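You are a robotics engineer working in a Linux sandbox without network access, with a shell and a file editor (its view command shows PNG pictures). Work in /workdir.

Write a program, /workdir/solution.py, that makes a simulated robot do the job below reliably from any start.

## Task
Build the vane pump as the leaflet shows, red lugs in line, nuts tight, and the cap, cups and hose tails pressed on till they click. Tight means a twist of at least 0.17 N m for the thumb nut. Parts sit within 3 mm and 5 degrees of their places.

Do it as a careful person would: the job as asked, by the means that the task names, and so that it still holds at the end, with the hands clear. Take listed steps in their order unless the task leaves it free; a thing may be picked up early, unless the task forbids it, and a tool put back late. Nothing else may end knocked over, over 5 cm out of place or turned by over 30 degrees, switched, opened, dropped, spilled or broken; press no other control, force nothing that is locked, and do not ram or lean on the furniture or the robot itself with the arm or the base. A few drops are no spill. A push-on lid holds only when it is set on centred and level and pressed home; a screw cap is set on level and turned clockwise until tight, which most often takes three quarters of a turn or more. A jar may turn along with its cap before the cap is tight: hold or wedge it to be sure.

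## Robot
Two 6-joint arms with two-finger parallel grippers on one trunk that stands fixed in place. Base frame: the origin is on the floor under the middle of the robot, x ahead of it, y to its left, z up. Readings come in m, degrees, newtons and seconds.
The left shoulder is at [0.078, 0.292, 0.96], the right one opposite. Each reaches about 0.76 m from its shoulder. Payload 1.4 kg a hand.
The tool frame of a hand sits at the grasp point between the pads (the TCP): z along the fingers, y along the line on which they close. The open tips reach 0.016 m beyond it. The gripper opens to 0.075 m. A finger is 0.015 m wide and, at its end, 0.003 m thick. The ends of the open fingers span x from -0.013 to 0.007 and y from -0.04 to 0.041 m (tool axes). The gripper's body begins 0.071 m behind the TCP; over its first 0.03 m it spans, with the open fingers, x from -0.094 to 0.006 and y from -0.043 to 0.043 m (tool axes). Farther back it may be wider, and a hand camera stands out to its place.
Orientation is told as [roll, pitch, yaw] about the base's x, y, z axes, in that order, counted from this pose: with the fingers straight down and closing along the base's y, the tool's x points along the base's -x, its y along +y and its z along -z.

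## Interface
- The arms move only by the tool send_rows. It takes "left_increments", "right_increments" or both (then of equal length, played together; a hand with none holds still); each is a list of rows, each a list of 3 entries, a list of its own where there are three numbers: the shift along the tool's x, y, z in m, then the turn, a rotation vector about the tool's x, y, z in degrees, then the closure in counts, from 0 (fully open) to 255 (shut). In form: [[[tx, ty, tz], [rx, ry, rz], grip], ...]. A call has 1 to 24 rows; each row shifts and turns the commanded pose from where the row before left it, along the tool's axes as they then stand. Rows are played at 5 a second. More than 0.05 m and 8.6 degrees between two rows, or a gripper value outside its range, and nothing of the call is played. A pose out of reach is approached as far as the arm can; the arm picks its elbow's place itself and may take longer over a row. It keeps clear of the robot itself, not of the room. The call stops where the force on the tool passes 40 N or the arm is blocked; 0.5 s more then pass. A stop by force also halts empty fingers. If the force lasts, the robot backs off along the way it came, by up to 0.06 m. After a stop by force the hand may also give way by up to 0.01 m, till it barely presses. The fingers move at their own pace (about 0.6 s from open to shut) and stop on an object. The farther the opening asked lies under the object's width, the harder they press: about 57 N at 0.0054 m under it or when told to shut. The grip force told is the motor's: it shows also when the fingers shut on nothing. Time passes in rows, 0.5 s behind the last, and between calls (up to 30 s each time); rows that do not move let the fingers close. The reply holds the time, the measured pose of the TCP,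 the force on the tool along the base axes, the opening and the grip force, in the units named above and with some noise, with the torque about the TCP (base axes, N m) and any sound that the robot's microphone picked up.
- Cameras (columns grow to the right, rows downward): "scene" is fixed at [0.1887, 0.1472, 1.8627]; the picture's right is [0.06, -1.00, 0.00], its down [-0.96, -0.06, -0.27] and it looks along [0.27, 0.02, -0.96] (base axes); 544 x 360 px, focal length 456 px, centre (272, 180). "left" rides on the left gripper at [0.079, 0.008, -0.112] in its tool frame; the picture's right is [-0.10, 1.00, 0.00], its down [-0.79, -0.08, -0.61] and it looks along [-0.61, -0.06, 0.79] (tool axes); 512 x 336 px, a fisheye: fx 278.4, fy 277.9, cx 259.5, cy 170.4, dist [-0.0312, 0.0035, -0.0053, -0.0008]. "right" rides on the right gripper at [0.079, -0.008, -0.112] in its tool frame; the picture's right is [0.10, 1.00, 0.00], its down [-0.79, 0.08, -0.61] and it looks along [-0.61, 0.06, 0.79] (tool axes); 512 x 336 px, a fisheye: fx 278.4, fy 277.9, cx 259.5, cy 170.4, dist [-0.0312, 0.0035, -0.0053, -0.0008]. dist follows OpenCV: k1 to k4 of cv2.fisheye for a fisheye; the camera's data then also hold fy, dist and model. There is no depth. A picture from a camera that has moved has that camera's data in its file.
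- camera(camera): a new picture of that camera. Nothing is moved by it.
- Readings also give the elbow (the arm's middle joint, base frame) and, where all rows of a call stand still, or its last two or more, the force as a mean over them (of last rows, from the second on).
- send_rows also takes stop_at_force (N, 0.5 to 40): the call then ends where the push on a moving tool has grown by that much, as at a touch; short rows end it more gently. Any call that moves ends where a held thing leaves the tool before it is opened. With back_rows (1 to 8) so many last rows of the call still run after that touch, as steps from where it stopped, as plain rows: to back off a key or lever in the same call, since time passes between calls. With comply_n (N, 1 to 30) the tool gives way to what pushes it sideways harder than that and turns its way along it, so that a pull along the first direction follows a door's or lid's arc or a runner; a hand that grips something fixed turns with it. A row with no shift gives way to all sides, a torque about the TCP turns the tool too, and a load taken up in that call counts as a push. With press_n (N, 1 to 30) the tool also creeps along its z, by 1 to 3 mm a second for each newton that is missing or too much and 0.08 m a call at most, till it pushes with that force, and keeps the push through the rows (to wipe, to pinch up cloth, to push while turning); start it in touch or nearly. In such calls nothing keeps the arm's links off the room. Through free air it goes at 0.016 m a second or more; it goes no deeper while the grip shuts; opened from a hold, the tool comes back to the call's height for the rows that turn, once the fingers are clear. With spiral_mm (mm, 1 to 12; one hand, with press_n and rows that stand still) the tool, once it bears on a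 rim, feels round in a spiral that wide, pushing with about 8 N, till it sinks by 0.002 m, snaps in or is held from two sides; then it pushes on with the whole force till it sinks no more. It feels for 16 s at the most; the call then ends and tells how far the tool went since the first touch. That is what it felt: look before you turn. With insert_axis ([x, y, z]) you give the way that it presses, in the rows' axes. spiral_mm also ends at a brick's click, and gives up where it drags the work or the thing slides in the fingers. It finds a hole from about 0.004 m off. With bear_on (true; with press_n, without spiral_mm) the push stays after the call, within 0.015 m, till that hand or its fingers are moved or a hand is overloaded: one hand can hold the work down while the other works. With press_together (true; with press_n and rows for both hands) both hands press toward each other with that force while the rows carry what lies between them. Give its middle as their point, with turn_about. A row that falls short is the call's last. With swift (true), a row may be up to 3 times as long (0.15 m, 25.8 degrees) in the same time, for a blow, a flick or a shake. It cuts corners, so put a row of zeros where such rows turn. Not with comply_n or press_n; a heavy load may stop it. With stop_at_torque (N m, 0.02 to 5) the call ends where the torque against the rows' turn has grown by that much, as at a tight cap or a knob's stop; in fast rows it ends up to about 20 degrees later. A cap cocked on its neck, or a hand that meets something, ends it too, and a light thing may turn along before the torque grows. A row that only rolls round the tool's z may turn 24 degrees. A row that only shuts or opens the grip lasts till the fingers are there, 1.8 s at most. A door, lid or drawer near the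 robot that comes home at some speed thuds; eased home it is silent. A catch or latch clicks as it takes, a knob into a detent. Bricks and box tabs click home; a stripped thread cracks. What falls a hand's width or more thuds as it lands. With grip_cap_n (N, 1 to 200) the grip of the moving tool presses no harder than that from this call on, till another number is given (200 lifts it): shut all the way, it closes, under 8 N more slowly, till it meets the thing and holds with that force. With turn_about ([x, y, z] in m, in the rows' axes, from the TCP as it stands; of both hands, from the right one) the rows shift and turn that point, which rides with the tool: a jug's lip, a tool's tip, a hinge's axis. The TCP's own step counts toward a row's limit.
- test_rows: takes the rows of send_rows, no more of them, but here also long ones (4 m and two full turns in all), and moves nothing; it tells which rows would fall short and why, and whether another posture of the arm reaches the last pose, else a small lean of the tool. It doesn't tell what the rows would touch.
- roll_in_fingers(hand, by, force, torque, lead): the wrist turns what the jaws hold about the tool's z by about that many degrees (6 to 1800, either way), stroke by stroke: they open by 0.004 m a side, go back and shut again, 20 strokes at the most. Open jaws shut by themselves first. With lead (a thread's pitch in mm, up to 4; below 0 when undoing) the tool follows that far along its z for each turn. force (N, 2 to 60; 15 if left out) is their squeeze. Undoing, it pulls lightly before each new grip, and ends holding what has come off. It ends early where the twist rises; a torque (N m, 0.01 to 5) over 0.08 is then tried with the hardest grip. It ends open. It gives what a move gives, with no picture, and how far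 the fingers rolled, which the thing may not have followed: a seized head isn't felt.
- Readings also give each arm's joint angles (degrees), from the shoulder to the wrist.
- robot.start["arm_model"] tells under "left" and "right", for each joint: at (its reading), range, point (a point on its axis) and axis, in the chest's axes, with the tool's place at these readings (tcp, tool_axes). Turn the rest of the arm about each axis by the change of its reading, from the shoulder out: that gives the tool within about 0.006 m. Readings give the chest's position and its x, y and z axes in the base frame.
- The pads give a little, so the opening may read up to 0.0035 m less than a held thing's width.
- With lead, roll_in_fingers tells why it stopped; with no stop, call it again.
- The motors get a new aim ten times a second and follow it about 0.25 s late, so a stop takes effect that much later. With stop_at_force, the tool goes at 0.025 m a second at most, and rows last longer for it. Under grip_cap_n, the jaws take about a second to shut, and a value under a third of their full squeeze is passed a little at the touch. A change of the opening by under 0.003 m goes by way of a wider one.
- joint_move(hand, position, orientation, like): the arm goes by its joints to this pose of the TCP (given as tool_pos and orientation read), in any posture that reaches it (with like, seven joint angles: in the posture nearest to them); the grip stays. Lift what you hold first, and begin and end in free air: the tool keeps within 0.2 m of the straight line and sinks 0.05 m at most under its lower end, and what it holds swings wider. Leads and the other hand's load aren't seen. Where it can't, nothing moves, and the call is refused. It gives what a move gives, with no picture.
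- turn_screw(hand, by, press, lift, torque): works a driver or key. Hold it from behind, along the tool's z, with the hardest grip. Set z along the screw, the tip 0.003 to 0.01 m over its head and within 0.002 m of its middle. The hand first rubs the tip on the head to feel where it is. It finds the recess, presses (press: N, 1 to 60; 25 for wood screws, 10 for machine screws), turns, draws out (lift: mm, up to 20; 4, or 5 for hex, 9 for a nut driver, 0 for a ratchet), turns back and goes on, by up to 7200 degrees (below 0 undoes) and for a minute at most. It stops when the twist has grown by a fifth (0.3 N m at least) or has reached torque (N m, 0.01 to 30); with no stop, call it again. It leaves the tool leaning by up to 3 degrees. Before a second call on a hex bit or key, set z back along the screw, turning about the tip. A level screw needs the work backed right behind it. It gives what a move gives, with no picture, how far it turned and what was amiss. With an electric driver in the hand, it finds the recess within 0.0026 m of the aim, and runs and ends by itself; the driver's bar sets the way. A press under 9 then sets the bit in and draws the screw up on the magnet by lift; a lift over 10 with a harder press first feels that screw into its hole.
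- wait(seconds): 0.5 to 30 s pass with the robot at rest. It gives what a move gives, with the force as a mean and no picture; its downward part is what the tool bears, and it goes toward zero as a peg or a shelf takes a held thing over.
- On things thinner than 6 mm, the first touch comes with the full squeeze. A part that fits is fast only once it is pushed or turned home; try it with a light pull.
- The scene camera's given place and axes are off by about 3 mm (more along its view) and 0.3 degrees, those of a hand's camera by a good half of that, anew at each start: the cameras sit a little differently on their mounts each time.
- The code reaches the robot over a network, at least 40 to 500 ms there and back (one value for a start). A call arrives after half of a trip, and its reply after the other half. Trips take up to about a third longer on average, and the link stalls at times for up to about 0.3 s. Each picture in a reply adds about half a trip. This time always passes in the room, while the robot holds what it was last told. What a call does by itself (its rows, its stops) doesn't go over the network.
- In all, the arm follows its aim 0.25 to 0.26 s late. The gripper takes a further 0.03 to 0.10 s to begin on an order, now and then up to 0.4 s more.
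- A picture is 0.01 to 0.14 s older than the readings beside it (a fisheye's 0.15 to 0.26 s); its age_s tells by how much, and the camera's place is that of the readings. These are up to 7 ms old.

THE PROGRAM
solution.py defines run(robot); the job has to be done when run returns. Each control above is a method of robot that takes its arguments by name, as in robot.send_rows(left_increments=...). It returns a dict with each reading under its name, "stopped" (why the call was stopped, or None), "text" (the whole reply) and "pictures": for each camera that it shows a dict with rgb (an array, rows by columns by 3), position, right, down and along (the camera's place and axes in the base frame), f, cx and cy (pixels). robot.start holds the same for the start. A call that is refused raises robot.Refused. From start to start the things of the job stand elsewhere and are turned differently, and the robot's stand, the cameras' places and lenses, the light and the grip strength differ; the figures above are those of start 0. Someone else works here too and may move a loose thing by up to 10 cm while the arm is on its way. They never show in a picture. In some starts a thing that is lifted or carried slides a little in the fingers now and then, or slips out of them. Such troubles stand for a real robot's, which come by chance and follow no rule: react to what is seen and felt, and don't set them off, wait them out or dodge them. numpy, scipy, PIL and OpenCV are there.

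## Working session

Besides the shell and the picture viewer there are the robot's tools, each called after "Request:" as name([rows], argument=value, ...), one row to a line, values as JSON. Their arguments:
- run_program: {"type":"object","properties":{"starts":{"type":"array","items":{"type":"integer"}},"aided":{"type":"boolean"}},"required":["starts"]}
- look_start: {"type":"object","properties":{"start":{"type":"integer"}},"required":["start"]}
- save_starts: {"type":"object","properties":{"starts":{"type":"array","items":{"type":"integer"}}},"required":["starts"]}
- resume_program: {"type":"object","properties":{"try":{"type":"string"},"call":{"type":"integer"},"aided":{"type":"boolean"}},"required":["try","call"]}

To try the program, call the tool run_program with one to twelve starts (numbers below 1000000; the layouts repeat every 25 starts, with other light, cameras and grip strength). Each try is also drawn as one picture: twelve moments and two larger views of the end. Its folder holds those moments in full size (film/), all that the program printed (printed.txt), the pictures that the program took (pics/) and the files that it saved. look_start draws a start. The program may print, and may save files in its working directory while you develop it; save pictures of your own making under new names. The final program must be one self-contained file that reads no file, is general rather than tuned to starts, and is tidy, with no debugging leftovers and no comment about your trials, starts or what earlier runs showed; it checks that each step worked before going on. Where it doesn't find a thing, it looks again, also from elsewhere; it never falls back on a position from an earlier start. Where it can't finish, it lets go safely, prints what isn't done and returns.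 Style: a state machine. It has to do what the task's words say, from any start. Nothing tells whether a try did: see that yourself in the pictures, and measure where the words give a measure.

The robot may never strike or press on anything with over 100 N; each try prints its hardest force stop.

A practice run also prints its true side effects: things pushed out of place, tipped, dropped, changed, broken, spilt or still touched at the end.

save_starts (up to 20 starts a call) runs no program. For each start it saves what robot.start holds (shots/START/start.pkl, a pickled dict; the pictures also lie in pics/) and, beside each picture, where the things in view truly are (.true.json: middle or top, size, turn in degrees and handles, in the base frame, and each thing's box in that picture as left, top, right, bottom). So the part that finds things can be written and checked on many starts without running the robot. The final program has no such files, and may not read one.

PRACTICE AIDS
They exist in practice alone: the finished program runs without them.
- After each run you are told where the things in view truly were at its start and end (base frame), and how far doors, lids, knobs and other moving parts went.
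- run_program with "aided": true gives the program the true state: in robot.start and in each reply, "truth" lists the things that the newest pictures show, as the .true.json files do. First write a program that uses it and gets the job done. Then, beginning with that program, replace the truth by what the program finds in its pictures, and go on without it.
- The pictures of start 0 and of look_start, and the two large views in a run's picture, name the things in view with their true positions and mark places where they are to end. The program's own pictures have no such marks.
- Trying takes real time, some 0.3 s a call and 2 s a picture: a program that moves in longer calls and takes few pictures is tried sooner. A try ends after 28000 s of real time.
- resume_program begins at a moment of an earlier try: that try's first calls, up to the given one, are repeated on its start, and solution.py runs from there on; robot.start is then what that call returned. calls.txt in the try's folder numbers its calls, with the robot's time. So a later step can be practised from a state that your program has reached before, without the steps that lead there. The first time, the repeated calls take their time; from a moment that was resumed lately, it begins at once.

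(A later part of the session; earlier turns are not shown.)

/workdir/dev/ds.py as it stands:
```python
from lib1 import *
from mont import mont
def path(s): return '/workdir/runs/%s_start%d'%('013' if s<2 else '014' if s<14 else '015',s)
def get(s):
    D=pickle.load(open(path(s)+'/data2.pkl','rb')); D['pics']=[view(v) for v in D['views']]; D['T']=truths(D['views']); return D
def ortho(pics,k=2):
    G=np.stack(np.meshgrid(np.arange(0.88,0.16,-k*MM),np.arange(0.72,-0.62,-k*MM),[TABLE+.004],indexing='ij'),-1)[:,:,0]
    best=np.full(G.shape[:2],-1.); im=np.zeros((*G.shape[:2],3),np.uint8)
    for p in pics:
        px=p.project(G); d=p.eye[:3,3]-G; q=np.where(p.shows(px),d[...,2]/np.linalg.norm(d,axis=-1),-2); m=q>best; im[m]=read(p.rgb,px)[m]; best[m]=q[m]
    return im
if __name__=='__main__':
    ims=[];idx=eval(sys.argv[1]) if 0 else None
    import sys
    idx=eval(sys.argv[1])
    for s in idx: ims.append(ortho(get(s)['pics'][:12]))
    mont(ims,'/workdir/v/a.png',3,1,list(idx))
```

```bash
cd /workdir && cat dev/e1.py dev/e2.py dev/lib1.py dev/load.py
```

```text
"""shared bits of the aided experiments"""
from lib1 import *
KINDS={k.name:k for k in (DOWEL,NUT,FILTER,CAP,CUP,BLUE_TAIL,RED_TAIL,BEARING,VANE,ROTOR,RING,PLATE)}
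def at(x,y,z,yaw=0): return pose(np.array([x,y,z])*MM,turn('z',yaw))
class Thing:
    def __init__(s,kind,T): s.kind,s.pose=kind,T
def things_of(T):
    return [Thing(KINDS[t['name']],pose([*t['centre'][:2],t['foot_top_z'][0]],turn('z',(t['yaw']+90*(t['name'] in('cylinder ring','end plate')))*bool(KINDS[t['name']].period)))) for t in T if t['name'] in KINDS and not t['tilt']]
def off(arm,T): return twist_between(T,arm.pose,T[:3,3])[3:]
def settle(arm,T,tol=0.5,tries=4,pace=8):
    for k in range(tries):
        arm.move(T,pace); e=off(arm,T); print('     settle',k,e)
        if np.hypot(*e[:2])<tol and abs(e[2])<2*tol: break
from ba import draw
SHOTS=[]
def shot(p,items,tag):
    im=cv2.resize(p.rgb,None,fx=2,fy=2,interpolation=cv2.INTER_CUBIC)
    for sh,T in items:
        for u in p.project(carry(T,visible_edges(p,sh,T)[0])): cv2.circle(im,(int((u[0]+.5)*32),int((u[1]+.5)*32)),9,(0,255,0),-1,cv2.LINE_AA,4)
    cv2.putText(im,'%d %s'%(len(SHOTS),tag),(280,30),0,0.8,(255,255,0),2); cv2.imwrite('s%03d.jpg'%len(SHOTS),im[...,::-1]); SHOTS.append(tag)
def joined(solids,frame):
    out=Shape(2.5)
    return out
class W:
    def __init__(s,r,arms,C,things):
        s.r,s.arms,s.C,s.things=r,arms,C,things; s.base=base_shape(); s.fitted=[]; s.extra=[]
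        V=[t for t in things if t.kind is VANE]
        if len(V)==4: s.extra.append((holder_shape(),pose([*np.mean([v.pose[:2,3] for v in V],0),TABLE],V[0].pose[:3,:3])))
    def solids(s,but=None): return [(s.base,s.C.pump)]+[(k.shape,s.C.pump@S) for k,S in s.fitted]+[(t.kind.shape,t.pose) for t in s.things if t is not but]+s.extra
    def plan(s,kind,seat,most):
        best=[]
        for t in [t for t in s.things if t.kind is kind]:
            R=Relief(s.solids(t))
            for a in s.arms:
                c1,l1,u1=ways_to_hold(a,R,kind,t.pose,kind.grasps,opening_for(kind.widths,7),4,0.5)
                c2,l2,u2=ways_to_hold(a,R,kind,s.C.pump@seat,kind.grasps,opening_for(kind.widths,2.5),most,0.1)
                k=(c1+c2).argmin(); best.append((c1[k]+c2[k],t,a,l1[k],shifted(l1[k]@kind.grasps[k],UP*u1[k]*MM),kind.widths[k],l2[k],u2[k]))
        return min(best,key=lambda b:b[0])
    def look(s,a,t,loose,reach,tag):
        p=a.picture(); cov=spread([.3,.3,3 if t.kind.period else .01],[loose,loose,min(loose,1.2)])
        fits=[Fit(p,t.kind.shape,t.pose,cov,None,T,s.extra) for _,T in (best_shifts(p,t.kind.shape,t.pose,reach,s.extra,count=3) if reach else [(0,None)])]
        f=max(fits,key=lambda f:f.support-0.02*f.surprise); print('   look',tag,'%.2f %d'%(f.support,f.seen),twist_between(t.pose,f.pose,t.pose[:3,3])); shot(p,[(t.kind.shape,f.pose)],tag)
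        t.pose=pose(f.pose[:3,3],turn('z',heading(f.pose[:,0])))
    def held(s,a,kind,H,p,loose,tag):
        T=p.tool@H; cov=spread(np.array([.7,3,1.5 if kind.period else .7])*loose,np.array([1.2,.4,1.2])*loose,p.tool[:3,:3])
        f=Fit(p,kind.shape,T,cov,carry(p.tool,PAD),reach=6); print('   held',tag,'%.2f %d'%(f.support,f.seen),np.kron(np.eye(2),p.tool[:3,:3].T)@twist_between(T,f.pose,carry(p.tool,PAD)))
        return inverse(p.tool)@f.pose
    def pick(s,t,a,like,T,w):
        t.pose=like; G=inverse(like)@T; op=opening_for(w,7)
        a.travel(shifted(T,UP*0.05),grip=255*(1-op/75)); s.look(a,t,4,14,'hover')
        for h in (0.02,0): a.move(shifted(t.pose@G,UP*h),10); print('   off',off(a,shifted(t.pose@G,UP*h)))
        s.look(a,t,1.0,0,'at'); P=a.pose; print('   miss',off(a,t.pose@G))
        a.open_to(0,grip_cap_n=t.kind.squeeze); print('   closed %.1f %.1f'%(a.width,a.squeeze),off(a,P))
        H=inverse(a.pose)@t.pose; H[1,3]-=carry(H,carry(G,PAD))[1]
        a.move(shifted(a.pose,UP*0.04),10); p=a.picture(); H=s.held(a,t.kind,H,p,1,'lifted'); shot(p,[(t.kind.shape,p.tool@H)],'held'); s.things.remove(t)
        return H
    def sight(s,a,kind,H,tag='over'):
        p=a.picture(); H=s.held(a,kind,H,p,0.6,tag); B=[(k.shape,s.C.pump@S) for k,S in s.fitted]+[(kind.shape,p.tool@H)]
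        f=locate(p,s.base,s.C.pump,s.C.doubt(p)*4,B); print('   pump %.2f %d'%(f.support,f.seen),twist_between(s.C.pump,f.pose,p.tool[:3,3])); shot(p,[(kind.shape,p.tool@H),(s.base,f.pose)],tag)
        return H,f.pose
    def truth(s,kind,seat):
        P=s.C.pump@seat; c=carry(P,UP*kind.height/2); L=[t for t in s.r.truth if t['name']==kind.name]
        if L: t=min(L,key=lambda t:math.dist(t['centre'],c)); print('   TRUTH',(np.array(t['centre'])-c)/MM,'foot %.0f'%((t['foot_top_z'][0]-TABLE)/MM),'tilt',t['tilt'],'yaw',t['yaw'])
def said(a): return ' / '.join(l for l in a.reply['text'].split('\n') if not l.startswith(('left','right','chest','time')))
def jac(side,q):
    T=tool_pose(side,q); return np.array([twist_between(T,tool_pose(side,q+d),T[:3,3]) for d in np.eye(6)*0.01]).T/0.01*np.r_[[1]*3,[MM*180/math.pi]*3][:,None]
def fresh(r,name='/workdir/runs/019_start21/state.pkl'):
    arms,C,T=load_state(name,r)
    for a in arms: a.sag=a.strain=np.array([0,0,-.2,0,0,0]); a.weight=0; a.load_point=np.zeros(3)
    return W(r,arms,C,things_of(T))

def flatten(kind,T): return pose(T[:3,3],turn('z',heading(T[:,0])))
class W2(W):
    def near(s,T,but=None): return [(sh,P) for sh,P in s.solids(but) if math.dist(P[:2,3],T[:2,3])<0.2]
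    def look(s,a,t,cov,reach,tag):
        p=a.picture(); B=s.near(t.pose,t); c=carry(t.pose,UP*t.kind.height/2)
        fits=[Fit(p,t.kind.shape,t.pose,cov,c,T,B) for _,T in (best_shifts(p,t.kind.shape,t.pose,reach,B,count=3) if reach else [(0,None)])]
        f=max(fits,key=lambda f:f.support-0.02*f.surprise); print('   look',tag,'%.2f %d'%(f.support,f.seen),twist_between(t.pose,f.pose,c)[2:],'sd',np.diag(f.doubt)[3:]**.5); shot(p,[(t.kind.shape,f.pose)],tag)
        t.pose=flatten(t.kind,f.pose); return f.doubt
    def pick(s,t,a,like,T,w):
        t.pose=like; G=inverse(like)@T; op=opening_for(w,7); R=Relief(s.solids())
        a.travel(shifted(T,UP*0.05),R,grip=255*(1-op/75)); cov=s.look(a,t,spread([.3,.3,3 if t.kind.period else .01],[4,4,1.5]),14,'hover')
        a.move(t.pose@G,10)
        s.look(a,t,cov+spread([.1,.1,.1*bool(t.kind.period)],[.4]*3),0,'at'); P=a.pose; print('   miss',off(a,t.pose@G)); a.ease(); print('   eased',off(a,P))
        a.open_to(0,grip_cap_n=t.kind.squeeze); print('   closed %.1f %.1f'%(a.width,a.squeeze),off(a,P))
        H=inverse(a.pose)@t.pose; H[1,3]-=carry(H,carry(G,PAD))[1]; sag=a.sag; X=shifted(a.pose,UP*0.04); a.weight=t.kind.weight; a.load_point=carry(H,UP*t.kind.height/2)
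        a.move(X,10); print('   lifted',off(a,X),a.force,(a.sag-sag)/.6); p=a.picture(); H=s.held(a,t.kind,H,p,1,'lifted'); shot(p,[(t.kind.shape,p.tool@H)],'held'); s.things.remove(t)
        return H
    def work_in(s,a,kind,H,goal,entry,release,N=6):
        E=goal@inverse(H); ahead=unit(np.cross(E[:3,1],UP)); side=np.cross(UP,ahead); R=np.stack([ahead,side,UP],1)
        def rel(): return (a.pose@H-goal)[:3,3]@R/MM
        def pt(x,y,z,yaw=0): return a.joints_for(shifted(turned_about(E,turn('z',yaw),goal[:3,3]),R@[x,y,z]*MM))
        a.move(shifted(E,UP*(entry+7)*MM),7); print('   above',rel()-[0,0,entry],twist_between(goal,a.pose@H,goal[:3,3])[:3])
        a.reach([pt(0,0,entry+z) for z in (4,2,0,0)],pushes=downward([0,0,1,3])); print('   touch',rel()-[0,0,entry],a.force); top=min(rel()[2],entry+3); top=max(top,entry-1); stuck=0
        for k in range(14):
            x,y,z=rel(); inside=z<top-3
            if z<release+1.5 or stuck>=3: break
            if inside:
                amp=1+stuck; yaw=(1+1.5*stuck)*bool(kind.period)
                rows=[pt(x+amp*math.cos(u),y+amp*math.sin(u),max(z-i*.8,release-1),yaw*math.sin(u)) for i,u in enumerate(np.arange(8)*math.pi/4)]+[pt(x,y,max(z-6.4,release-1))]
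                a.reach(rows,1,pushes=downward(N+2*stuck)); stuck=stuck+1 if rel()[2]>z-1 else 0
            else:
                y0=[0,.9,-.9,1.8,-1.8,0,2.7,-2.7][k%8]; amp=5+min(k,4)*.7; yaw=[0,1,-1,2,-2][k%5]*bool(kind.period)*.6
                rows=[pt(amp*u,y0+v,z,yaw) for u,v in zip((0,-.5,-1,-1,-.6,-.2,.2,.6,1,1,.6,.2,0),[0,0,0,0,-.3,-.3,-.3,-.3,-.3,.3,.3,.3,0])]
                a.reach(rows,1,pushes=downward(N))
            print('   in ' if inside else '   rub',rel(),a.force,a.stopped or '')
        a.ease(); print('   eased',rel(),twist_between(goal,a.pose@H,goal[:3,3])[:3])
        return rel()
    def fit(s,kind,seat,entry,most,release=True):
        C=s.C; cost,t,a,like,G,wd,goal,lift=s.plan(kind,seat,most); print('##',kind.name,'%.1f'%cost,a.side,a.joints_for(G).round(),'lift %.1f'%lift,'call',s.r.n,'t',a.reply['time'])
        if getattr(s,'busy',a) is not a: park(s.busy)
        s.busy=a; H=s.pick(t,a,like,G,wd); S=inverse(C.pump)@goal
        a.travel(shifted(goal@inverse(H),UP*(entry+18)*MM),Relief(s.solids()),carry(H,kind.points)); H,P=s.sight(a,kind,H)
        s.work_in(a,kind,H,P@S,entry,lift); s.last=(a,kind,seat,H,P,S,wd)
        if release: s.let_go()
    def let_go(s):
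        a,kind,seat,H,P,S,wd=s.last
        a.weight=0; a.ease(); a.open_to(wd+5); a.move(shifted(a.pose,UP*0.04),10); p=a.picture(); shot(p,[(kind.shape,P@S)],'after'); s.truth(kind,seat); s.fitted.append((kind,seat))
    def save(s,name): save_state(name+'.pkl',s); print('saved',name,'at',s.r.n)
SEQ=[(DOWEL,at(*h,40),HOUSING-40,6) for h in DOWELS]+[(ROTOR,at(SHAFT_X,0,HOUSING),SHAFT_TOP-HOUSING,12),(RING,at(0,0,HOUSING),STUD_TOP-HOUSING,18)]
SEQ+=[(VANE,at(*(flat(a)[:2]*19.8+[SHAFT_X,0]),HOUSING,a),30,18) for a in (0,90,180,270)]+[(PLATE,at(0,0,81.2),SHAFT_TOP-81.2,5)]
from e1 import *
class Seat:
    def __init__(s,kind,place,mouth,sense,tilt,most,pivots=None,lows=None,turn=0):
        s.kind,s.place,s.entry,s.sense,s.tilt,s.most,s.lows,s.turn=kind,place,mouth-place[2,3]/MM,sense,tilt,most,lows,turn
        s.pivots=pivots or [place[:2,3]/MM]
SEATS=[Seat(DOWEL,at(*h,40),HOUSING,1,8,6) for h in DOWELS]+[Seat(ROTOR,at(SHAFT_X,0,HOUSING),SHAFT_TOP,-1,6,12,turn=5),Seat(RING,at(0,0,HOUSING),STUD_TOP,-1,6,18,STUDS,[0,120,240],turn=3)]
SEATS+=[Seat(VANE,at(*(flat(a)[:2]*19.8+[SHAFT_X,0]),HOUSING,a),81.2,1,8,18,lows=[a+125,a-125],turn=2) for a in (0,90,180,270)]+[Seat(PLATE,at(0,0,81.2),SHAFT_TOP,-1,5,5,[np.array([SHAFT_X,0])],turn=3)]
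SEATS+=[Seat(NUT,at(*h,89.2),STUD_TOP,-1,8,2) for h in STUDS]+[Seat(BEARING,at(SHAFT_X,0,92),SHAFT_TOP,-1,6,11),Seat(CAP,at(SHAFT_X,0,89.2),100.9,-1,6,2)]
SEATS+=[Seat(FILTER,at(POST_X,y,POST_SEAT),POST_TOP,-1,8,8) for y in (WING,-WING)]+[Seat(CUP,at(POST_X,y,23.4),55.5,-1,6,2) for y in (WING,-WING)]
SEATS+=[Seat(k,at(PORT_X,y,5.4),DECK,1,8,2) for k,y in ((BLUE_TAIL,WING),(RED_TAIL,-WING))]
class Way:
    """rows relative to a held part's entry pose"""
    def __init__(s,a,H,goal,pivot,low): s.a,s.H,s.goal,s.pivot,s.low=a,H,goal,pivot,low; s.R=np.stack([low,np.cross(UP,low),UP],1); s.E=goal@inverse(H)
    def tool(s,x,y,z,tilt=0,yaw=0,roll=0): return shifted(turned_about(s.E,from_rotvec(s.R@np.radians([roll,tilt,0]))@turn('z',yaw),s.pivot),s.R@[x,y,z]*MM)
    def q(s,*p,**k): return s.a.joints_for(s.tool(*p,**k))
    def push(s,N,F=0,point=None):
        f=s.low*F-UP*N; return np.r_[np.cross((s.pivot if point is None else point)-s.E[:3,3],f),f]
    def now(s):
        t=twist_between(s.E,s.a.pose,s.pivot); return np.r_[t[3:]@s.R,(t[:3]@s.R)[[1,2,0]]]
class W3(W2):
    def way(s,a,seat,H,P,S):
        goal=shifted(P@S,UP*seat.entry*MM); R=Relief(s.solids()); az=-SIGN[a.side]*a.joints_for(goal@inverse(H))[0]; ways=[]
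        lows=[heading(P[:,0])+l for l in seat.lows] if seat.lows else [az+d for d in range(0,360,45)]
        for k,l in enumerate(lows):
            w=Way(a,H,goal,carry(P,np.r_[seat.pivots[k%len(seat.pivots)],S[2,3]/MM+seat.entry]*MM),flat(l))
            T=np.array([w.tool(x,0,0,seat.tilt) for x in (-4,4)]); c=tool_costs(a,R,T,np.full(2,round(a.width)),0,0)[0].max()
            ways.append((min(c,99)+abs(wrap(l-az-180))/120,wrap(l-az),w))
        c,l,w=min(ways,key=lambda x:x[0]); print('   way %.1f low %.0f'%(c,l)); return w
    def enter(s,w,seat,N=3,half=3,drag=.8):
        a=w.a; z0=0; sg=seat.sense; tilt=seat.tilt; dip=4*math.sin(math.radians(tilt))
        for k,y in enumerate((0,0,2.5,-2.5,0,4,-4)):
            x=-sg*half; n=w.now()
            rows=[w.q(n[0],n[1],h) for h in np.arange(n[2]+7,z0+12,7)]+[w.q(x,y,z0+h,tilt*f) for h,f in ((14,.5),(12,1),(8,1),(5,1),(3,1),(1.5,1),(dip,1))]
            a.reach(rows,0,pushes=[w.push(0)]*(len(rows)-1)+[w.push(N*.8)]); l=w.now()
            if l[2]>-5: z0=l[2]-dip
            a.reach([w.q(sg*u,y,z0+dip,tilt) for u in np.linspace(-half,half,6)[1:]],0,pushes=[w.push(N,sg*drag*N*f) for f in (.5,.8,1,1,1)]); m=w.now()
            a.reach([w.q(sg*half*f,y,z0,tilt*f) for f in (.66,.33,0)]+[w.q(0,y,z0+h) for h in (-1,-2)],0,pushes=[w.push(N,sg*drag*N*f) for f in (.8,.6,.4,0,0)]); e=w.now()
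            print('   try',k,l[:4],m[:4],e,a.stopped or '')
            if np.hypot(*e[:2])<6 and (e[2]<z0-2.5 or len(seat.pivots)>1 and s.sink(w,seat,z0-8,2)): return z0
    def sink(s,w,seat,depth,tries=4,N=4,slack=0):
        a=w.a; stuck=0; mid=carry(w.goal,[0,0,0]); yaw=0
        while True:
            x,y,z=w.now()[:3]
            if z<depth+1.5: return True
            if stuck and z<depth+slack: return True
            if stuck>=tries: return False
            amp=1+.7*stuck; ph=np.arange(1,9)*math.pi/4
            rows=[w.q(x,y,max(z-(i+1)*(.5 if stuck else 1.5),depth-1),amp*math.cos(u)*(i<7),yaw+seat.turn*min(1+.5*stuck,2)*math.sin(u)*(1 if stuck else .3),amp*math.sin(u)) for i,u in enumerate(ph)]
            a.reach(rows,0,pushes=w.push(N+1.5*stuck,0,mid)); n=w.now(); stuck=stuck+1 if n[2]>z-1.5 else 0; print('   sink',n,a.force)
            if n[2]<z-1.5: yaw=n[4]
    def fetch(s,seat):
        C=s.C; kind=seat.kind; cost,t,a,like,G,wd,goal,lift=s.plan(kind,seat.place,seat.most); print('##',kind.name,'%.1f'%cost,a.side,a.joints_for(G).round(),'lift %.1f'%lift,'call',s.r.n,'t',a.reply['time'])
        assert cost<1e3
        if getattr(s,'busy',a) is not a: park(s.busy)
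        s.busy=a; H=s.pick(t,a,like,G,wd); S=inverse(C.pump)@goal; assert a.width>wd-4
        a.travel(shifted(goal@inverse(H),UP*(seat.entry+18)*MM),Relief(s.solids()),carry(H,kind.points)); H,P=s.sight(a,kind,H); print('   q',a.joints.round())
        s.last=(a,kind,seat.place,H,P,S,wd); s.lift=lift; s.w=s.way(a,seat,H,P,S)
    def put(s,seat):
        z0=s.z0=s.enter(s.w,seat); assert z0 is not None
        ok=s.sink(s.w,seat,z0-seat.entry+s.lift,slack=6 if s.lift>5 else 3); s.w.a.ease(); n=s.w.now(); print('   done',ok,n,'over seat %.1f'%(n[2]-z0+seat.entry)); return ok
    def pick(s,t,a,like,T,w):
        t.pose=like; G=inverse(like)@T; op=opening_for(w,7); R=Relief(s.solids())
        a.travel(shifted(T,UP*0.04),R,grip=255*(1-op/75)); cov=s.look(a,t,spread([.3,.3,3 if t.kind.period else .01],[4,4,1.5]),14,'hover')
        for k in range(4):
            a.move(t.pose@G,10,rest=2); e=off(a,t.pose@G); print('   at',e)
            if np.hypot(*e[:2])<2 and abs(e[2])<2: break
        s.look(a,t,cov+spread([.1,.1,.1*bool(t.kind.period)],[.4]*3),0,'at'); P=a.pose; a.ease()
        a.open_to(0,grip_cap_n=t.kind.squeeze); print('   closed %.1f %.1f'%(a.width,a.squeeze),off(a,P))
        H=inverse(a.pose)@t.pose; H[1,3]-=carry(H,carry(G,PAD))[1]; sag=a.sag; X=shifted(a.pose,UP*0.04); a.weight=t.kind.weight; a.load_point=carry(H,UP*t.kind.height/2)
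        a.move(X,10); p=a.picture(); H=s.held(a,t.kind,H,p,1,'lifted'); shot(p,[(t.kind.shape,p.tool@H)],'held'); s.things.remove(t)
        return H
def resume(r,name):
    w=load_state(name,r)[0]; w.__class__=W3; r.n=w.n
    for t in w.things: t.kind=KINDS[t.kind.name]
    return w
def keep(w,name): w.n=w.r.n; w.save(name)
def screw(w,y,seat,A=60,strokes=20,look=True,cap=40):
    a=y.a; c=y.now()[:3]; a.weight=0
    def arc(t0,t1,z): return [y.q(c[0],c[1],z,0,u) for u in np.linspace(t0,t1,math.ceil(abs(t1-t0)/8)+1)[1:]]
    for k in range(strokes):
        n=y.now(); a.reach(arc(n[4],-A,n[2]),0,pushes=y.push(2)); n=y.now(); tq=a.torque[2]; lag=twist_between(a.aim,a.reading,a.reading[:3,3])[2]
        print('   turn',k,n,'tq %.2f lag %.2f'%(tq,lag),a.force,said(a)[40:],'t',a.reply['time'])
        a.ease(); a.open_to(30)
        if look: p=a.picture(); w.truth(NUT,seat.place)
        if n[4]>-A+1.5 and k>1: return
        a.reach(arc(n[4],A,n[2]+.5),1); m=y.now(); a.open_to(0,grip_cap_n=cap); print('     back',m[:3],y.now()[:3],a.width,a.squeeze)
def wobble(y,c,Ax,Ay,per,cycles):
    a=y.a; E=y.tool(*c); side=unit(E[:3,1]*[1,1,0]); fore=np.cross(side,UP)
    ph=np.arange(1,per*cycles+1)*2*math.pi/per
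    a.reach([a.joints_for(shifted(E,(fore*Ax*np.cos(u)+side*Ay*np.sin(u))*MM)) for u in ph],0,pushes=np.zeros(6))
def press(w,seat):
    y=w.w; a=y.a; a.open_to(0,grip_cap_n=200)
    for N in (6,10,14,18,22,26,30):
        n=y.now(); a.reach([y.q(n[0],n[1],n[2])]*2,0,pushes=[y.push(N-2),y.push(N)]); print('    press',N,y.now(),a.force,said(a))
        if 'click' in said(a): break
    n=y.now(); a.reach([y.q(n[0],n[1],n[2]+1)]*2,0,pushes=[y.push(N/2),y.push(1)]); print('    light',y.now(),'over seat %.1f'%(y.now()[2]-w.z0+seat.entry))
import sys
import load; from sol import *
import pickle,time
np.set_printoptions(linewidth=220,suppress=True,precision=2)
class Tap:
    """records pictures and truth"""
    def __init__(s,robot): s.r=robot; s.start=robot.start; s.Refused=robot.Refused; s.truth=[]; s.n=0
    def __getattr__(s,n):
        def f(**k):
            x=getattr(s.r,n)(**k); s.n+=1
            if n=='camera': s.last=x
            if not hasattr(Tap,'f'): Tap.f=open('trace.txt','w',buffering=1)
            Tap.f.write('%d %s %s\n%s\n'%(s.n,n,{a:(len(b) if 'incr' in a else b) for a,b in k.items()},'' if n=='camera' else x['text']))
            if x.get('truth'): s.truth=x['truth']
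            return x
        return f
def park(a): return a.travel(pose([0.27,0.37*SIGN[a.side],1.0],hand_axes(10*SIGN[a.side],10)))
SURVEY={'left':[(0.27,0.12,-6,0),(0.40,0.12,0,-10),(0.52,0.16,12,-15),(0.52,0.40,12,5),(0.40,0.42,0,0),(0.27,0.40,-6,0)],
 'right':[(0.27,-0.10,-6,0),(0.40,-0.10,0,0),(0.51,-0.13,12,15),(0.52,-0.33,12,0),(0.40,-0.33,0,0),(0.27,-0.33,-6,0)]}
def look_at(arm,point,yaw,lean,dist,up=0.22,roll=0):
    R=hand_axes(yaw,lean)@turn('x',roll); E=pose(R=R)@arm.mount
    return pose(point-E[:3,3]-E[:3,:3]@unit(np.array([0,-up,1.]))*dist,R)
def begin(robot,keep=None):
    arms=[Arm(robot,h) for h in SIGN]; pics=[]
    for a in arms:
        a.find_mount(robot.start['pictures'][a.side]); a.grip=255; park(a)
    for a in arms:
        for x,y,lean,yaw in SURVEY[a.side]:
            a.travel(pose([x,y,0.925],hand_axes(yaw,lean)),rest=2); pics.append(a.picture())
            if keep is not None: keep(pics[-1],'survey')
        park(a)
    sh=base_shape()
    for a in arms: learn_wood(a,pics)
    C=find_pump(arms,pics)
    def learn(q):
        P=C.pump; f=C.learn(q,sh); print('  cal',q.arm.side,f and '%.2f %d'%(f.support,f.seen),f and twist_between(P,f.pose,q.tool[:3,3]))
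    for a in arms:
        tgt=C.pump[:3,3]+UP*0.03; az=heading(tgt-arm_axis(a.side))
        for off,lean0 in ((-65,0),(0,25),(65,0)):
            c=[(abs(o-off)/30+abs(l-lean0)/10+d*20,look_at(a,tgt,az+o,l,d)) for o in (off,off*.75,off*.5) for l in (0,10,20,30) for d in (0.24,0.27,0.3,0.34)]
            c=[(k,T) for k,T in c if joint_room(a.joints_for(T))>2 and T[2,3]>0.885 and T[0,3]>0.24 and (T@a.mount)[0,3]>0.2]
            if not c: print('no view',a.side,off); continue
            a.travel(min(c,key=lambda x:x[0])[1],rest=2); q=a.picture(); pics.append(q); learn(q)
            if keep is not None: keep(q,'cal')
        park(a)
    for q in pics: q.arm.place(q)
    print('pump',C.values[-3:])
    return arms,C,pics
def dump(L,C,name='data.pkl',**k):
    out=[]
    for p,tag,data,truth,w in L:
        p.arm.place(p); out.append(dict(data=data,tag=tag,truth=truth,eye=p.eye,tool=p.tool,reading=p.reading,wood=p.wood,side=p.arm.side,width=w))
    pickle.dump(dict(views=out,pump=C.pump,errors=[a.errors for a in C.arms],mounts=[a.mount for a in C.arms],**k),open(name,'wb'))
def view(v):
    p=Picture(v['data']); p.eye=v['eye']; p.tool=v['tool']; p.tag=v['tag']; p.side=v['side']; p.wood=v.get('wood',p.wood)
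    for piece in gripper_outlines(v['side'],v['width']): p.hide(carry(p.tool,piece*MM),3)
    return p
def truths(views):
    T=[]
    for v in views:
        for t in v['truth'] or []:
            if not any(o['name']==t['name'] and np.hypot(*(np.array(o['centre'])-t['centre'])[:2])<0.004 for o in T): T.append(t)
    return T

def logged(f):
    def run(robot):
        out=sys.stdout; sys.stdout=open('log.txt','w',buffering=1); t=time.time()
        try: f(robot)
        except Exception:
            import traceback; traceback.print_exc(file=sys.stdout); traceback.print_exc(file=out)
        pickle.dump(LAGS,open('lags.pkl','wb')); print('real',time.time()-t); sys.stdout=out
    return run
def save_state(name,*objs):
    import io
    class P(pickle.Pickler):
        def persistent_id(s,o): return 'robot' if isinstance(o,Tap) else None
    with open(name,'wb') as f: P(f).dump(objs)
def load_state(name,robot):
    class U(pickle.Unpickler):
        def persistent_load(s,i): return robot
    return U(open(name,'rb')).load()

_play=Arm.play
LAGS=[]
def _p(a,aims,grip=None,**o):
    q0=joint_angles(a.side,a.reading); a0=joint_angles(a.side,a.aim); ok=_play(a,aims,grip,**o)
    LAGS.append(dict(side=a.side,q0=q0,a0=a0,aims=joint_angles(a.side,np.array(aims)),q=joint_angles(a.side,a.reading),ok=ok,o=o,force=a.force,width=a.width)); return ok
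Arm.play=_p
import glob,sys,types
def load(upto='99'):
    m=types.ModuleType('sol'); sys.modules['sol']=m
    for f in sorted(glob.glob('/workdir/src/*.py')):
        if f.split('/')[-1][:2]<=upto: exec(compile(open(f).read(),f,'exec'),m.__dict__)
    return m
load()
```

```bash
cd /workdir && ls runs | tail -8; ls runs/040_start21 | head -30; grep -n -i "heard" runs/*/trace.txt | awk -F: '{print $3 $4}' | sort | uniq -c | sort -rn | head; tail -32 runs/040_start21/trace.txt; grep -h -v -E "^(left|right|chest|time|[0-9]+ |$)" runs/0[3-4]*/trace.txt | sed 's/[0-9.]\+/N/g' | sort | uniq -c | sort -rn | head -20
```

```text
033_start21
034_start21
035_start21
036_start21
037_start21
038_start21
039_start21
040_start21
calls.txt
film
film.png
h18.pkl
h19.pkl
lags.pkl
log.txt
pics
printed.txt
s000.jpg
s001.jpg
s002.jpg
s003.jpg
s004.jpg
s005.jpg
s006.jpg
s007.jpg
s008.jpg
s009.jpg
s010.jpg
s011.jpg
s012.jpg
solution.py
trace.txt
      1 heard snap
right_joint angles: [-16.7, -7.0, 0.0, 106.0, 74.2, 89.4, -5.2]
right_elbow: [0.0482, -0.2971, 1.2221]
left joints allow a turn about the tool's z of: [50.0, -110.0]
chest position: [-0.0, 0.0, 0.9598]
chest axes: [[1.0, 0.0, 0.0], [0.0, 1.0, 0.0], [0.0, 0.0, 1.0]]
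stops so far: 1
120 send_rows {'left_increments': 8}
time: 201.3
left_tool_pos: [0.2442, -0.1271, 0.8059]
left_orientation: [-2.7, -8.6, -59.2]
left_wrist_force: [0.2, 0.2, -2.0]
left_mean force: [0.08, 0.24, -1.29]
left_wrist_torque: [0.03, -0.03, -0.02]
left_gripper_width: 0.0
left_grasp_force: 22.3
left_joint angles: [65.4, 52.5, 0.0, 67.6, 51.1, 88.2, 6.2]
left_elbow: [0.155, 0.0909, 1.1211]
right_tool_pos: [0.2739, -0.3666, 0.9991]
right_orientation: [0.0, -6.8, -11.5]
right_wrist_force: [1.3, -0.9, 0.4]
right_mean force: [1.01, 0.15, 0.58]
right_wrist_torque: [0.02, -0.01, 0.01]
right_gripper_width: 0.0244
right_grasp_force: 0.0
right_joint angles: [-16.7, -7.0, 0.0, 106.0, 74.2, 89.4, -5.2]
right_elbow: [0.048, -0.296, 1.2219]
left joints allow a turn about the tool's z of: [100.0, -110.0]
chest position: [-0.0, 0.0, 0.9598]
chest axes: [[1.0, 0.0, 0.0], [0.0, 1.0, 0.0], [0.0, 0.0, 1.0]]
stops so far: 1
121 camera {'camera': 'left'}

    173 stops so far: N, the hardest at N N
     40 stops so far: N
      1 stopped in row N (left hand): the force on the tool passed its limit at N N (the readings are from after the stop); the commanded pose is now the measured one
      1 stopped in row N (left hand): the arm was blocked; the commanded pose is now the measured one
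      1 heard: snap
```

View /workdir/start0/pics/000_scene.png

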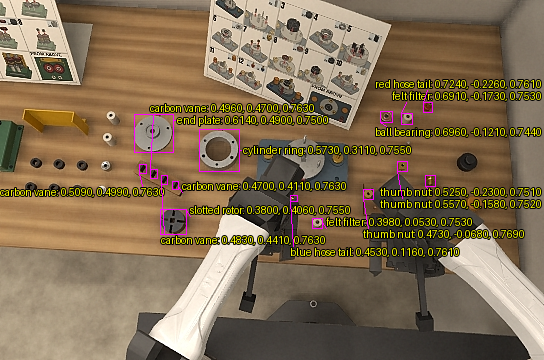

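```bash
cd /workdir && cat runs/032_start21/log.txt | cut -c1-200 | head -70
```

```text
## dowel pin 1.3 right [16. 67. 51. 35. 91.  2.] lift 0.0 call 43 t 76.8
   look hover 0.43 61 [-0.   -2.59  2.07 -0.36] sd [1.65 0.63 1.32]
   at [-0.55  0.36  2.15]
   at [ 0.26 -1.37  0.5 ]
   look at 0.34 61 [-0.    0.1  -1.03  0.77] sd [1.51 0.54 0.95]
   closed 6.6 33.3 [1.65 0.4  2.05]
   held lifted 0.85 23 [-0.4  -0.34  0.28 -0.23  0.48 -0.23]
   held over 0.65 23 [-0.04 -0.16  0.03 -0.12  0.06 -0.07]
   pump 0.82 397 [ 0.01  0.3   0.11 -1.36 -0.14 -1.36]
   q [ 41.  55.  57.  41.  80. -15.]
   way 2.8 low 135
saved h0 at 54
   try 0 [-5.2  -0.27  2.07  8.09] [ 3.36 -0.1  -1.46  7.89] [ 0.45  2.12 -9.42 -0.27 -0.01  0.73] 
   done True [-0.1   1.71 -8.88 -0.11 -0.05  0.6 ] over seat 0.8
   TRUTH [-0.48  0.22  0.  ] foot 40 tilt 0 yaw -24.0
saved w0 at 62
## dowel pin 1.9 right [23. 63. 64. 16. 95.  8.] lift 0.0 call 62 t 104.4
   look hover 0.61 61 [ 0.   -2.44  0.92 -0.97] sd [1.93 0.74 1.2 ]
   at [ 1.6  -1.48  1.66]
   at [ 1.12 -1.38  0.37]
   look at 0.28 61 [ 0.    0.3   0.71 -0.09] sd [1.53 0.63 0.67]
   closed 6.8 42.8 [ 1.01 -1.72 -0.38]
   held lifted 0.86 22 [-0.3  -0.85  0.26 -1.03  0.45 -0.64]
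   held over 0.86 22 [ 0.02 -0.19 -0.02 -0.17 -0.01 -0.09]
   pump 0.83 471 [ 0.21  0.26  0.43 -2.    2.27  0.03]
   q [ 30.  43.  84.  25.  64. -36.]
   way 1.4 low -180
saved h1 at 73
   try 0 [-3.2   0.63  1.02  7.81] [ 1.55  1.88 -2.17  8.13] [ 1.2   1.62 -7.77 -0.37 -0.09  0.5 ] 
   sink [  1.31   2.47 -11.36   0.18  -0.1   -0.08] [-3.7 -2.4  5.1]
   done True [ 0.53  3.22 -9.81  0.38 -0.16 -0.15] over seat 0.9
   TRUTH [-0.43  0.1   0.  ] foot 40 tilt 0 yaw -81.0
saved w1 at 82
## slotted rotor 1.3 left [ 53.  30. 122.  -1.  90.   2.] lift 0.0 call 82 t 60.8
   look hover 0.81 218 [-0.45 -0.03  1.67 -0.31] sd [0.33 0.41 0.42]
   at [-1.    1.31 -0.36]
   look at 0.80 236 [-0.05  1.39  0.69  0.14] sd [0.27 0.34 0.21]
   closed 57.8 50.5 [-0.1   0.1   0.09]
   held lifted 0.82 187 [ 0.22 -0.46 -0.19 -0.32 -0.06  0.54]
   held over 0.78 187 [ 0.04  0.04  0.08 -0.04 -0.03  0.08]
   pump 0.74 366 [-0.37  0.07 -0.36  0.04 -0.37  0.44]
   q [ 30.  29.  90.  36.  76. -26.]
   way 0.6 low -180
saved h2 at 93
   try 0 [ 4.46 -1.29 -0.32  5.81] [-1.41  0.13 -5.08  6.14] [ 2.24 -2.05 -7.64 -0.17  0.18 -0.27] 
   sink [  2.11  -2.39 -26.97  -0.3   -0.47  -0.26] [-2.7  1.  -5.4]
   sink [  1.2   -2.17 -45.53   0.05  -0.58  -0.05] [ 1.  -1.9 -5.7]
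   sink [  1.18  -1.55 -54.51   0.18  -0.63   0.12] [-1.8  1.3 -0.8]
   done True [  0.06  -1.15 -53.38   0.48  -0.68   0.2 ] over seat 1.6
   TRUTH [-0.21  0.14  0.8 ] foot 52 tilt 0 yaw -91.0
saved w2 at 104
## cylinder ring 3.2 left [ 9. 58. 65. 51. 97. 49.] lift 16.6 call 104 t 170.8
   look hover 0.89 311 [-0.27 -1.54  0.03  0.46] sd [0.14 0.2  0.3 ]
   at [-1.21 -0.14  4.71]
   at [ 1.66 -0.34  2.91]
   at [-1.16  0.08 -0.56]
   look at 0.89 276 [-0.21 -0.16 -1.6   0.33] sd [0.12 0.16 0.19]
   closed 17.8 50.4 [0.29 0.3  0.9 ]
   held lifted 0.92 238 [ 0.5  -0.27  3.94 -0.79 -0.84 -0.05]
   held over 0.91 238 [ 0.01  0.05  0.07  0.14 -0.16 -0.12]
   pump 0.75 363 [-0.07  0.   -0.26  0.49 -0.73  1.21]
   q [ 35.  37.  74.  68.  80. -81.]
   way 0.9 low 154
saved h3 at 117
   try 0 [ 4.13  0.78 -0.27  5.84] [-1.81  1.78 -7.03  5.65] [ 1.12  1.28 -9.3  -0.26  0.18  0.42] 
   sink [  2.66   0.06 -29.5   -0.6   -0.01  -0.08] [-3.8  1.1 -4. ]
   sink [  1.85  -1.26 -30.94   0.22   0.12  -0.27] [-0.4 -0.1  1.4]
   done True [  1.35  -1.27 -30.31   0.38   0.16  -0.38] over seat 17.6
   TRUTH [-2.71  0.14  0.8 ] foot 52 tilt 0 yaw -90.0
saved w3 at 127
```

```bash
cd /workdir && cat runs/040_start21/log.txt | cut -c1-220 | head -70; cat runs/036_start21/log.txt | cut -c1-200 | tail -22; cat dev/b0.py dev/b2.py dev/b3.py
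```

```text
## blue hose tail 0.8 left [26. 69. 47. 35. 87. -3.] lift 0.0 call 43 t 60.8
   look hover 0.62 132 [ 0.    0.03 -2.53 -2.09] sd [0.97 0.65 1.04]
   at [ 0.76 -0.65  3.78]
   at [-0.21 -0.62  1.21]
   look at 0.61 136 [-0.    0.66 -0.41  0.08] sd [0.69 0.46 0.49]
   closed 18.6 29.5 [1.09 0.48 1.58]
   held lifted 0.59 90 [ 0.16  0.34 -0.1  -0.06 -0.25 -0.42]
   held over 0.60 90 [-0.01 -0.14  0.    0.08 -0.03 -0.04]
   pump 0.86 661 [-0.14 -0.04 -0.05  0.83  0.79  1.02]
   q [ 24.  22. 124.   4.  87.  -5.]
   way 0.6 low -180
saved h18 at 54
   try 0 [-1.6  -0.71 -1.07  7.46] [ 3.06  1.31 -0.8   7.79] [ 3.56  0.07 -1.93 -0.86  0.31 -0.05] 
   try 1 [-1.84 -0.22 -1.7   7.26] [ 0.92  1.21 -1.05  8.08] [ 1.81 -0.33 -2.01 -0.66  0.11 -0.03] 
   try 2 [-2.41  2.4  -3.41  7.82] [-1.94  0.49 -3.93  8.52] [-1.84  1.86 -9.41 -0.14  0.05 -0.24] 
   sink [ -2.3    0.39 -13.68  -0.36   0.2    0.  ] [-3.3  1.4  8.7]
   sink [ -2.56   0.13 -13.73  -0.06   0.4    0.03] [-3.8  0.8  8.1]
    press 6 [ -2.26   0.43 -13.76  -0.27   0.1    0.01] [-2.5  0.1  9.6] 
    press 10 [ -1.61   0.27 -14.37  -0.36  -0.1   -0.01] [-0.2 -0.9 12.6] 
    press 14 [ -0.83   0.13 -14.95  -0.35  -0.05  -0.09] [ 0.3 -1.9 13.8] 
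    press 18 [  1.02  -0.21 -15.69  -0.76   0.01  -0.05] [ 0.3 -1.  14.6] 
    press 22 [  4.36  -0.57 -17.54  -0.75  -0.09  -0.05] [ 2.8 -0.6 17.9] 
    press 26 [  4.71  -0.62 -18.05  -0.14  -0.05  -0.07] [ 2.9 -1.5 18.5] 
    press 30 [ -3.55   0.95 -13.87   1.8   -0.13   0.39] [-0.4 -0.1  6.2] stops so far: 1 / stopped in row 2 (left hand): the arm was blocked; the commanded pose is now the measured one
    light [ -2.38   1.91 -13.74  -0.66   0.01  -0.03] over seat 2.2
   TRUTH [-0.28  0.11  1.1 ] foot 6 tilt 0 yaw 133.0
## red hose tail 0.1 right [12. 41. 99. 23. 89. -1.] lift 0.0 call 78 t 76.8
   look hover 0.59 127 [-0.    2.57  2.18 -1.45] sd [0.97 0.36 1.2 ]
   at [-0.9   1.54 -0.17]
   look at 0.55 134 [ 0.    1.24 -0.88  0.08] sd [0.81 0.28 0.73]
   closed 18.7 29.6 [-0.11  1.73 -0.01]
   held lifted 0.61 83 [-0.38  1.23  0.11 -0.26  0.64 -1.11]
   held over 0.52 83 [ 0.08 -0.31 -0.04  0.04  0.12 -0.23]
   pump 0.87 606 [ 0.08  0.16  0.17 -0.04  1.35  0.78]
   q [35. 37. 97. 28. 86. -9.]
   way 0.2 low -180
saved h19 at 89
   try 0 [-1.1  -1.27 -0.37  7.51] [ 0.31  0.01 -0.28  8.76] [ 4.6   0.03 -0.79 -1.18 -0.    0.14] 
   try 1 [-1.62 -0.12 -3.75  7.81] [-1.22 -0.35 -5.76  8.84] [ -1.09   0.86 -10.31   0.12  -0.06   0.12] 
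   sink [ -0.8   -0.42 -11.51  -0.2    0.11  -0.02] [-4.  -3.7  8.5]
    press 6 [ -0.88  -0.13 -11.05   0.32   0.04   0.09] [2.1 1.7 5.5] stops so far: 1
    press 10 [ -0.23   0.07 -11.27  -0.07   0.04   0.15] [ 0.4  1.1 10.8] stops so far: 1
    press 14 [  0.27   0.65 -11.88  -0.15   0.     0.26] [-2.1 -1.5 12.8] stops so far: 1
    press 18 [  1.1    2.37 -12.33  -0.05  -0.1    0.25] [-1.7 -1.5 19.5] stops so far: 1
    press 22 [  1.76   2.35 -12.69  -0.25  -0.1    0.28] [-0.9  0.  22.4] stops so far: 1
    press 26 [  4.73   3.42 -14.14  -0.55  -0.07   0.24] [-0.9 -0.6 24.1] stops so far: 1
    press 30 [  7.74   3.43 -18.82  -0.33   0.     0.31] [-2.  -0.3 26.4] stops so far: 1
    light [ -1.68   1.1  -10.58   1.74   0.11  -0.51] over seat 5.7
## felt filter 0.7 left [66. 55. 71. 45. 90.  6.] lift 0.0 call 109 t 137.3
   look hover 0.85 109 [-0.    0.8   1.79 -1.76] sd [0.38 0.68 1.08]
   at [-4.33  5.16  0.09]
   at [-3.5   2.74 -4.7 ]
   at [-2.47  0.54 -1.15]
   at [-2.67  0.34 -1.06]
   look at 0.12 118 [ 0.    0.29 -0.02  0.11] sd [0.44 0.75 0.98]
   closed 0.0 22.7 [-4.08 -1.97  0.42]
   held lifted 0.27 68 [-0.42 -1.12  0.02 -0.42  0.35  0.05]
Traceback (most recent call last):
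  File "/workdir/dev/lib1.py", line 68, in run
    try: f(robot)
         ~^^^^^^^
  File "solution.py", line 7, in run
    seat=SEATS[k]; w.fetch(seat); keep(w,'h%d'%k); z0=w.z0=w.enter(w.w,seat,drag=.6); assert z0 is not None
                   ~~~~~~~^^^^^^
  File "/workdir/dev/e2.py", line 55, in fetch
    s.busy=a; H=s.pick(t,a,like,G,wd); S=inverse(C.pump)@goal; assert a.width>wd-4
                                                                      ^^^^^^^^^^^^
AssertionError
real 80.62810778617859
   turn 11 [  0.91  -0.49  -4.96  -0.82 -63.93  -0.58] tq 0.10 lag 1.03 [-9.   3.4  1.3]  t 544.6
   TRUTH [-0.21  0.18  2.8 ] foot 92 tilt 0 yaw 100.0
     back [-2.61  4.62 -3.46] [ 0.29  3.26 -3.67] 20.9 39.3
   turn 12 [  1.19   0.93  -4.19  -0.88 -64.46  -0.5 ] tq 0.08 lag 0.50 [-0.2  1.   2.7]  t 556.4
   TRUTH [-0.21  0.18  1.8 ] foot 91 tilt 0 yaw -30.0
     back [-1.    4.07 -3.34] [ 0.45  3.39 -3.73] 20.799999999999997 39.3
   turn 13 [  1.1   -1.44  -4.07  -1.09 -64.02  -0.75] tq 0.06 lag 0.93 [0.5 0.3 2.6]  t 568.2
   TRUTH [-0.21  0.18  1.8 ] foot 91 tilt 0 yaw -159.0
     back [-2.27  4.71 -3.14] [ 0.64  4.19 -3.56] 20.7 38.8
   turn 14 [  1.26   0.    -3.88  -0.97 -64.26  -0.56] tq 0.03 lag 0.71 [1.5 0.  2.4]  t 580.7
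   TRUTH [-0.21  0.18  1.8 ] foot 91 tilt 0 yaw 73.0
     back [-1.84  6.67 -3.38] [ 1.25  4.69 -4.95] 20.5 39.6
   turn 15 [  2.11  -0.69  -5.46  -1.13 -64.18  -0.89] tq 0.04 lag 0.77 [-5.1  2.8  1.3]  t 592.6
   TRUTH [-0.21  0.18  0.8 ] foot 90 tilt 0 yaw -58.0
     back [-1.74  6.74 -4.46] [ 1.36  5.95 -5.09] 20.5 39.8
   turn 16 [  2.47  -1.26  -5.18  -1.54 -64.31  -1.03] tq 0.02 lag 0.63 [-3.8  3.2  1.8]  t 605.1
   TRUTH [-0.21  0.18  0.8 ] foot 90 tilt 0 yaw 173.0
     back [-0.89  6.79 -4.84] [ 1.48  6.02 -4.87] 20.5 40.2
   turn 17 [ -3.49   8.39  -5.32   0.47 -63.49   0.35] tq 0.19 lag 1.52 [ 0.9 -0.2  2.1]  t 616.9
   TRUTH [-0.21  0.18  0.8 ] foot 90 tilt 0 yaw 115.0
saved n1 at 358
real 343.2367868423462
from ds import *
KINDS={s.kind.name:s.kind for s in SEATS}
class Cal: pass
def bench(s):
    d,P,err,mounts=pickle.load(open('../v/bench%d.pkl'%s,'rb')); B=Bench.__new__(Bench); B.__dict__=d; B.calibration=Cal(); B.calibration.pump=P
    B.things=[Thing(KINDS[n],T,sc) for n,T,sc in B.things]; B.stands=[(RACK if r else HOLDER,T) for r,T in B.stands]; arms=[]
    for side,e,m in zip(SIGN,err,mounts):
        a=Arm.__new__(Arm); a.side,a.errors,a.mount=side,e,m; arms.append(a)
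    B.clutter=B.clutter_heights()
    return B,arms
if __name__=='__main__':
    ims=[]
    for s in range(25):
        B,arms=bench(s); im=cv2.applyColorMap(np.uint8(np.sqrt(B.relief().layers[0][100:950:3,100:1600:3]/255)*255),cv2.COLORMAP_TURBO)[...,::-1].copy()
        for p in B.spots(NUT): cv2.circle(im,(int((p[1]+.7)*1000/3),int((p[0]-.1)*1000/3)),3,(255,255,255),-1)
        ims.append(im[::-1,::-1].copy())
    mont(ims,'/workdir/v/a.png',5,0.8,list(range(25)))
from b0 import *
import sys
def short(k): return k.name.split()[-1 if 'tail' not in k.name else 0][:3]
for s in eval(sys.argv[1]):
    B,arms=bench(s); out=[]; t0=time.time()
    for seat in SEATS:
        for n in range(4):
            R=Route(arms,B,seat); st=R.start()
            if st is None:
                t=[t for t in B.things if t.kind is seat.kind][0]; out.append('%s:NONE(%d,%d;seat %.1f)'%(short(seat.kind),*(t.middle[:2]*1e3),R.direct.min())); B.things.remove(t); break
            t,a,tool,w,op=st; note=R.note; B.things.remove(t); R.relief=B.relief(); lean=math.degrees(math.atan2(-tool[2,0],-tool[2,2]))
            d=R.destination(a,inverse(t.pose)@tool,w)
            if d is None: out.append('%s:NODEST'%short(seat.kind)); break
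            if note[0]>6.5 or not d[2] or n: out.append('%s%s%d[%.1f+%.1f]%s'%(short(seat.kind),a.side[0].upper(),lean,note[1],R.note[1],'' if d[2] else '>'))
            if d[2]: break
            B.things.append(Thing(t.kind,d[0]))
        B.fitted.append(seat)
    print(s,'%.0fs'%(time.time()-t0),' '.join(out),flush=True)
from b0 import *
cases=[(1,PLATE,0),(1,CUP,0),(12,BEARING,0),(14,CUP,0),(16,DOWEL,0),(16,FILTER,0),(22,NUT,0),(22,FILTER,0)]
ST={PLATE:17,CUP:36,BEARING:9,DOWEL:26,FILTER:24,NUT:22}
for s,kind,_ in cases:
  for built in (0,1):
    B,arms=bench(s)
    if built:
        for seat in SEATS:
            if seat.kind is kind: break
            B.fitted.append(seat); B.things.remove([t for t in B.things if t.kind is seat.kind][0])
    for t in [t for t in B.things if t.kind is kind and t.middle[0]>0.63]:
        R=B.relief(t); txt=[]
        for roll in (0,15,30,45,60):
            best=None
            for a in arms:
                P=[(y,l,sg*roll) for y in np.arange(-90,91,5) for l in np.arange(20,71,2.5) for sg in (1,-1)]
                tools=np.array([pose(t.pose[:3,3]+UP*ST[kind]*MM,hand_axes(y,l)@turn('z',r))@pose(-PAD) for y,l,r in P])
                q=a.rough_joints(tools); up=tools.copy(); up[:,2,3]+=.03; ok=(np.minimum(joint_room(q),joint_room(a.rough_joints(up)))>0)
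                if not ok.any(): continue
                d=R.depths(tools[ok],hand_points(a.side,opening_for(kind.widths[0],5))); P=np.array(P)[ok]
                for m in range(4):
                    k=d[m].argmin()
                    if m==0 or d[m,k]<0:
                        c=(m+1 if d[m,k]<0 else -d[m,k],a.side[0],P[k].tolist(),round(q[ok][k,2]),int((d[0]<0).sum()))
                        if best is None or c[0]>best[0]: best=c
            txt.append('r%d:%s'%(roll,best and '%.0f%s%s q%d n%d'%best))
        print(s,kind.name,(t.middle[:2]*1e3).round(),'built' if built else 'bare ',' '.join(txt))
```

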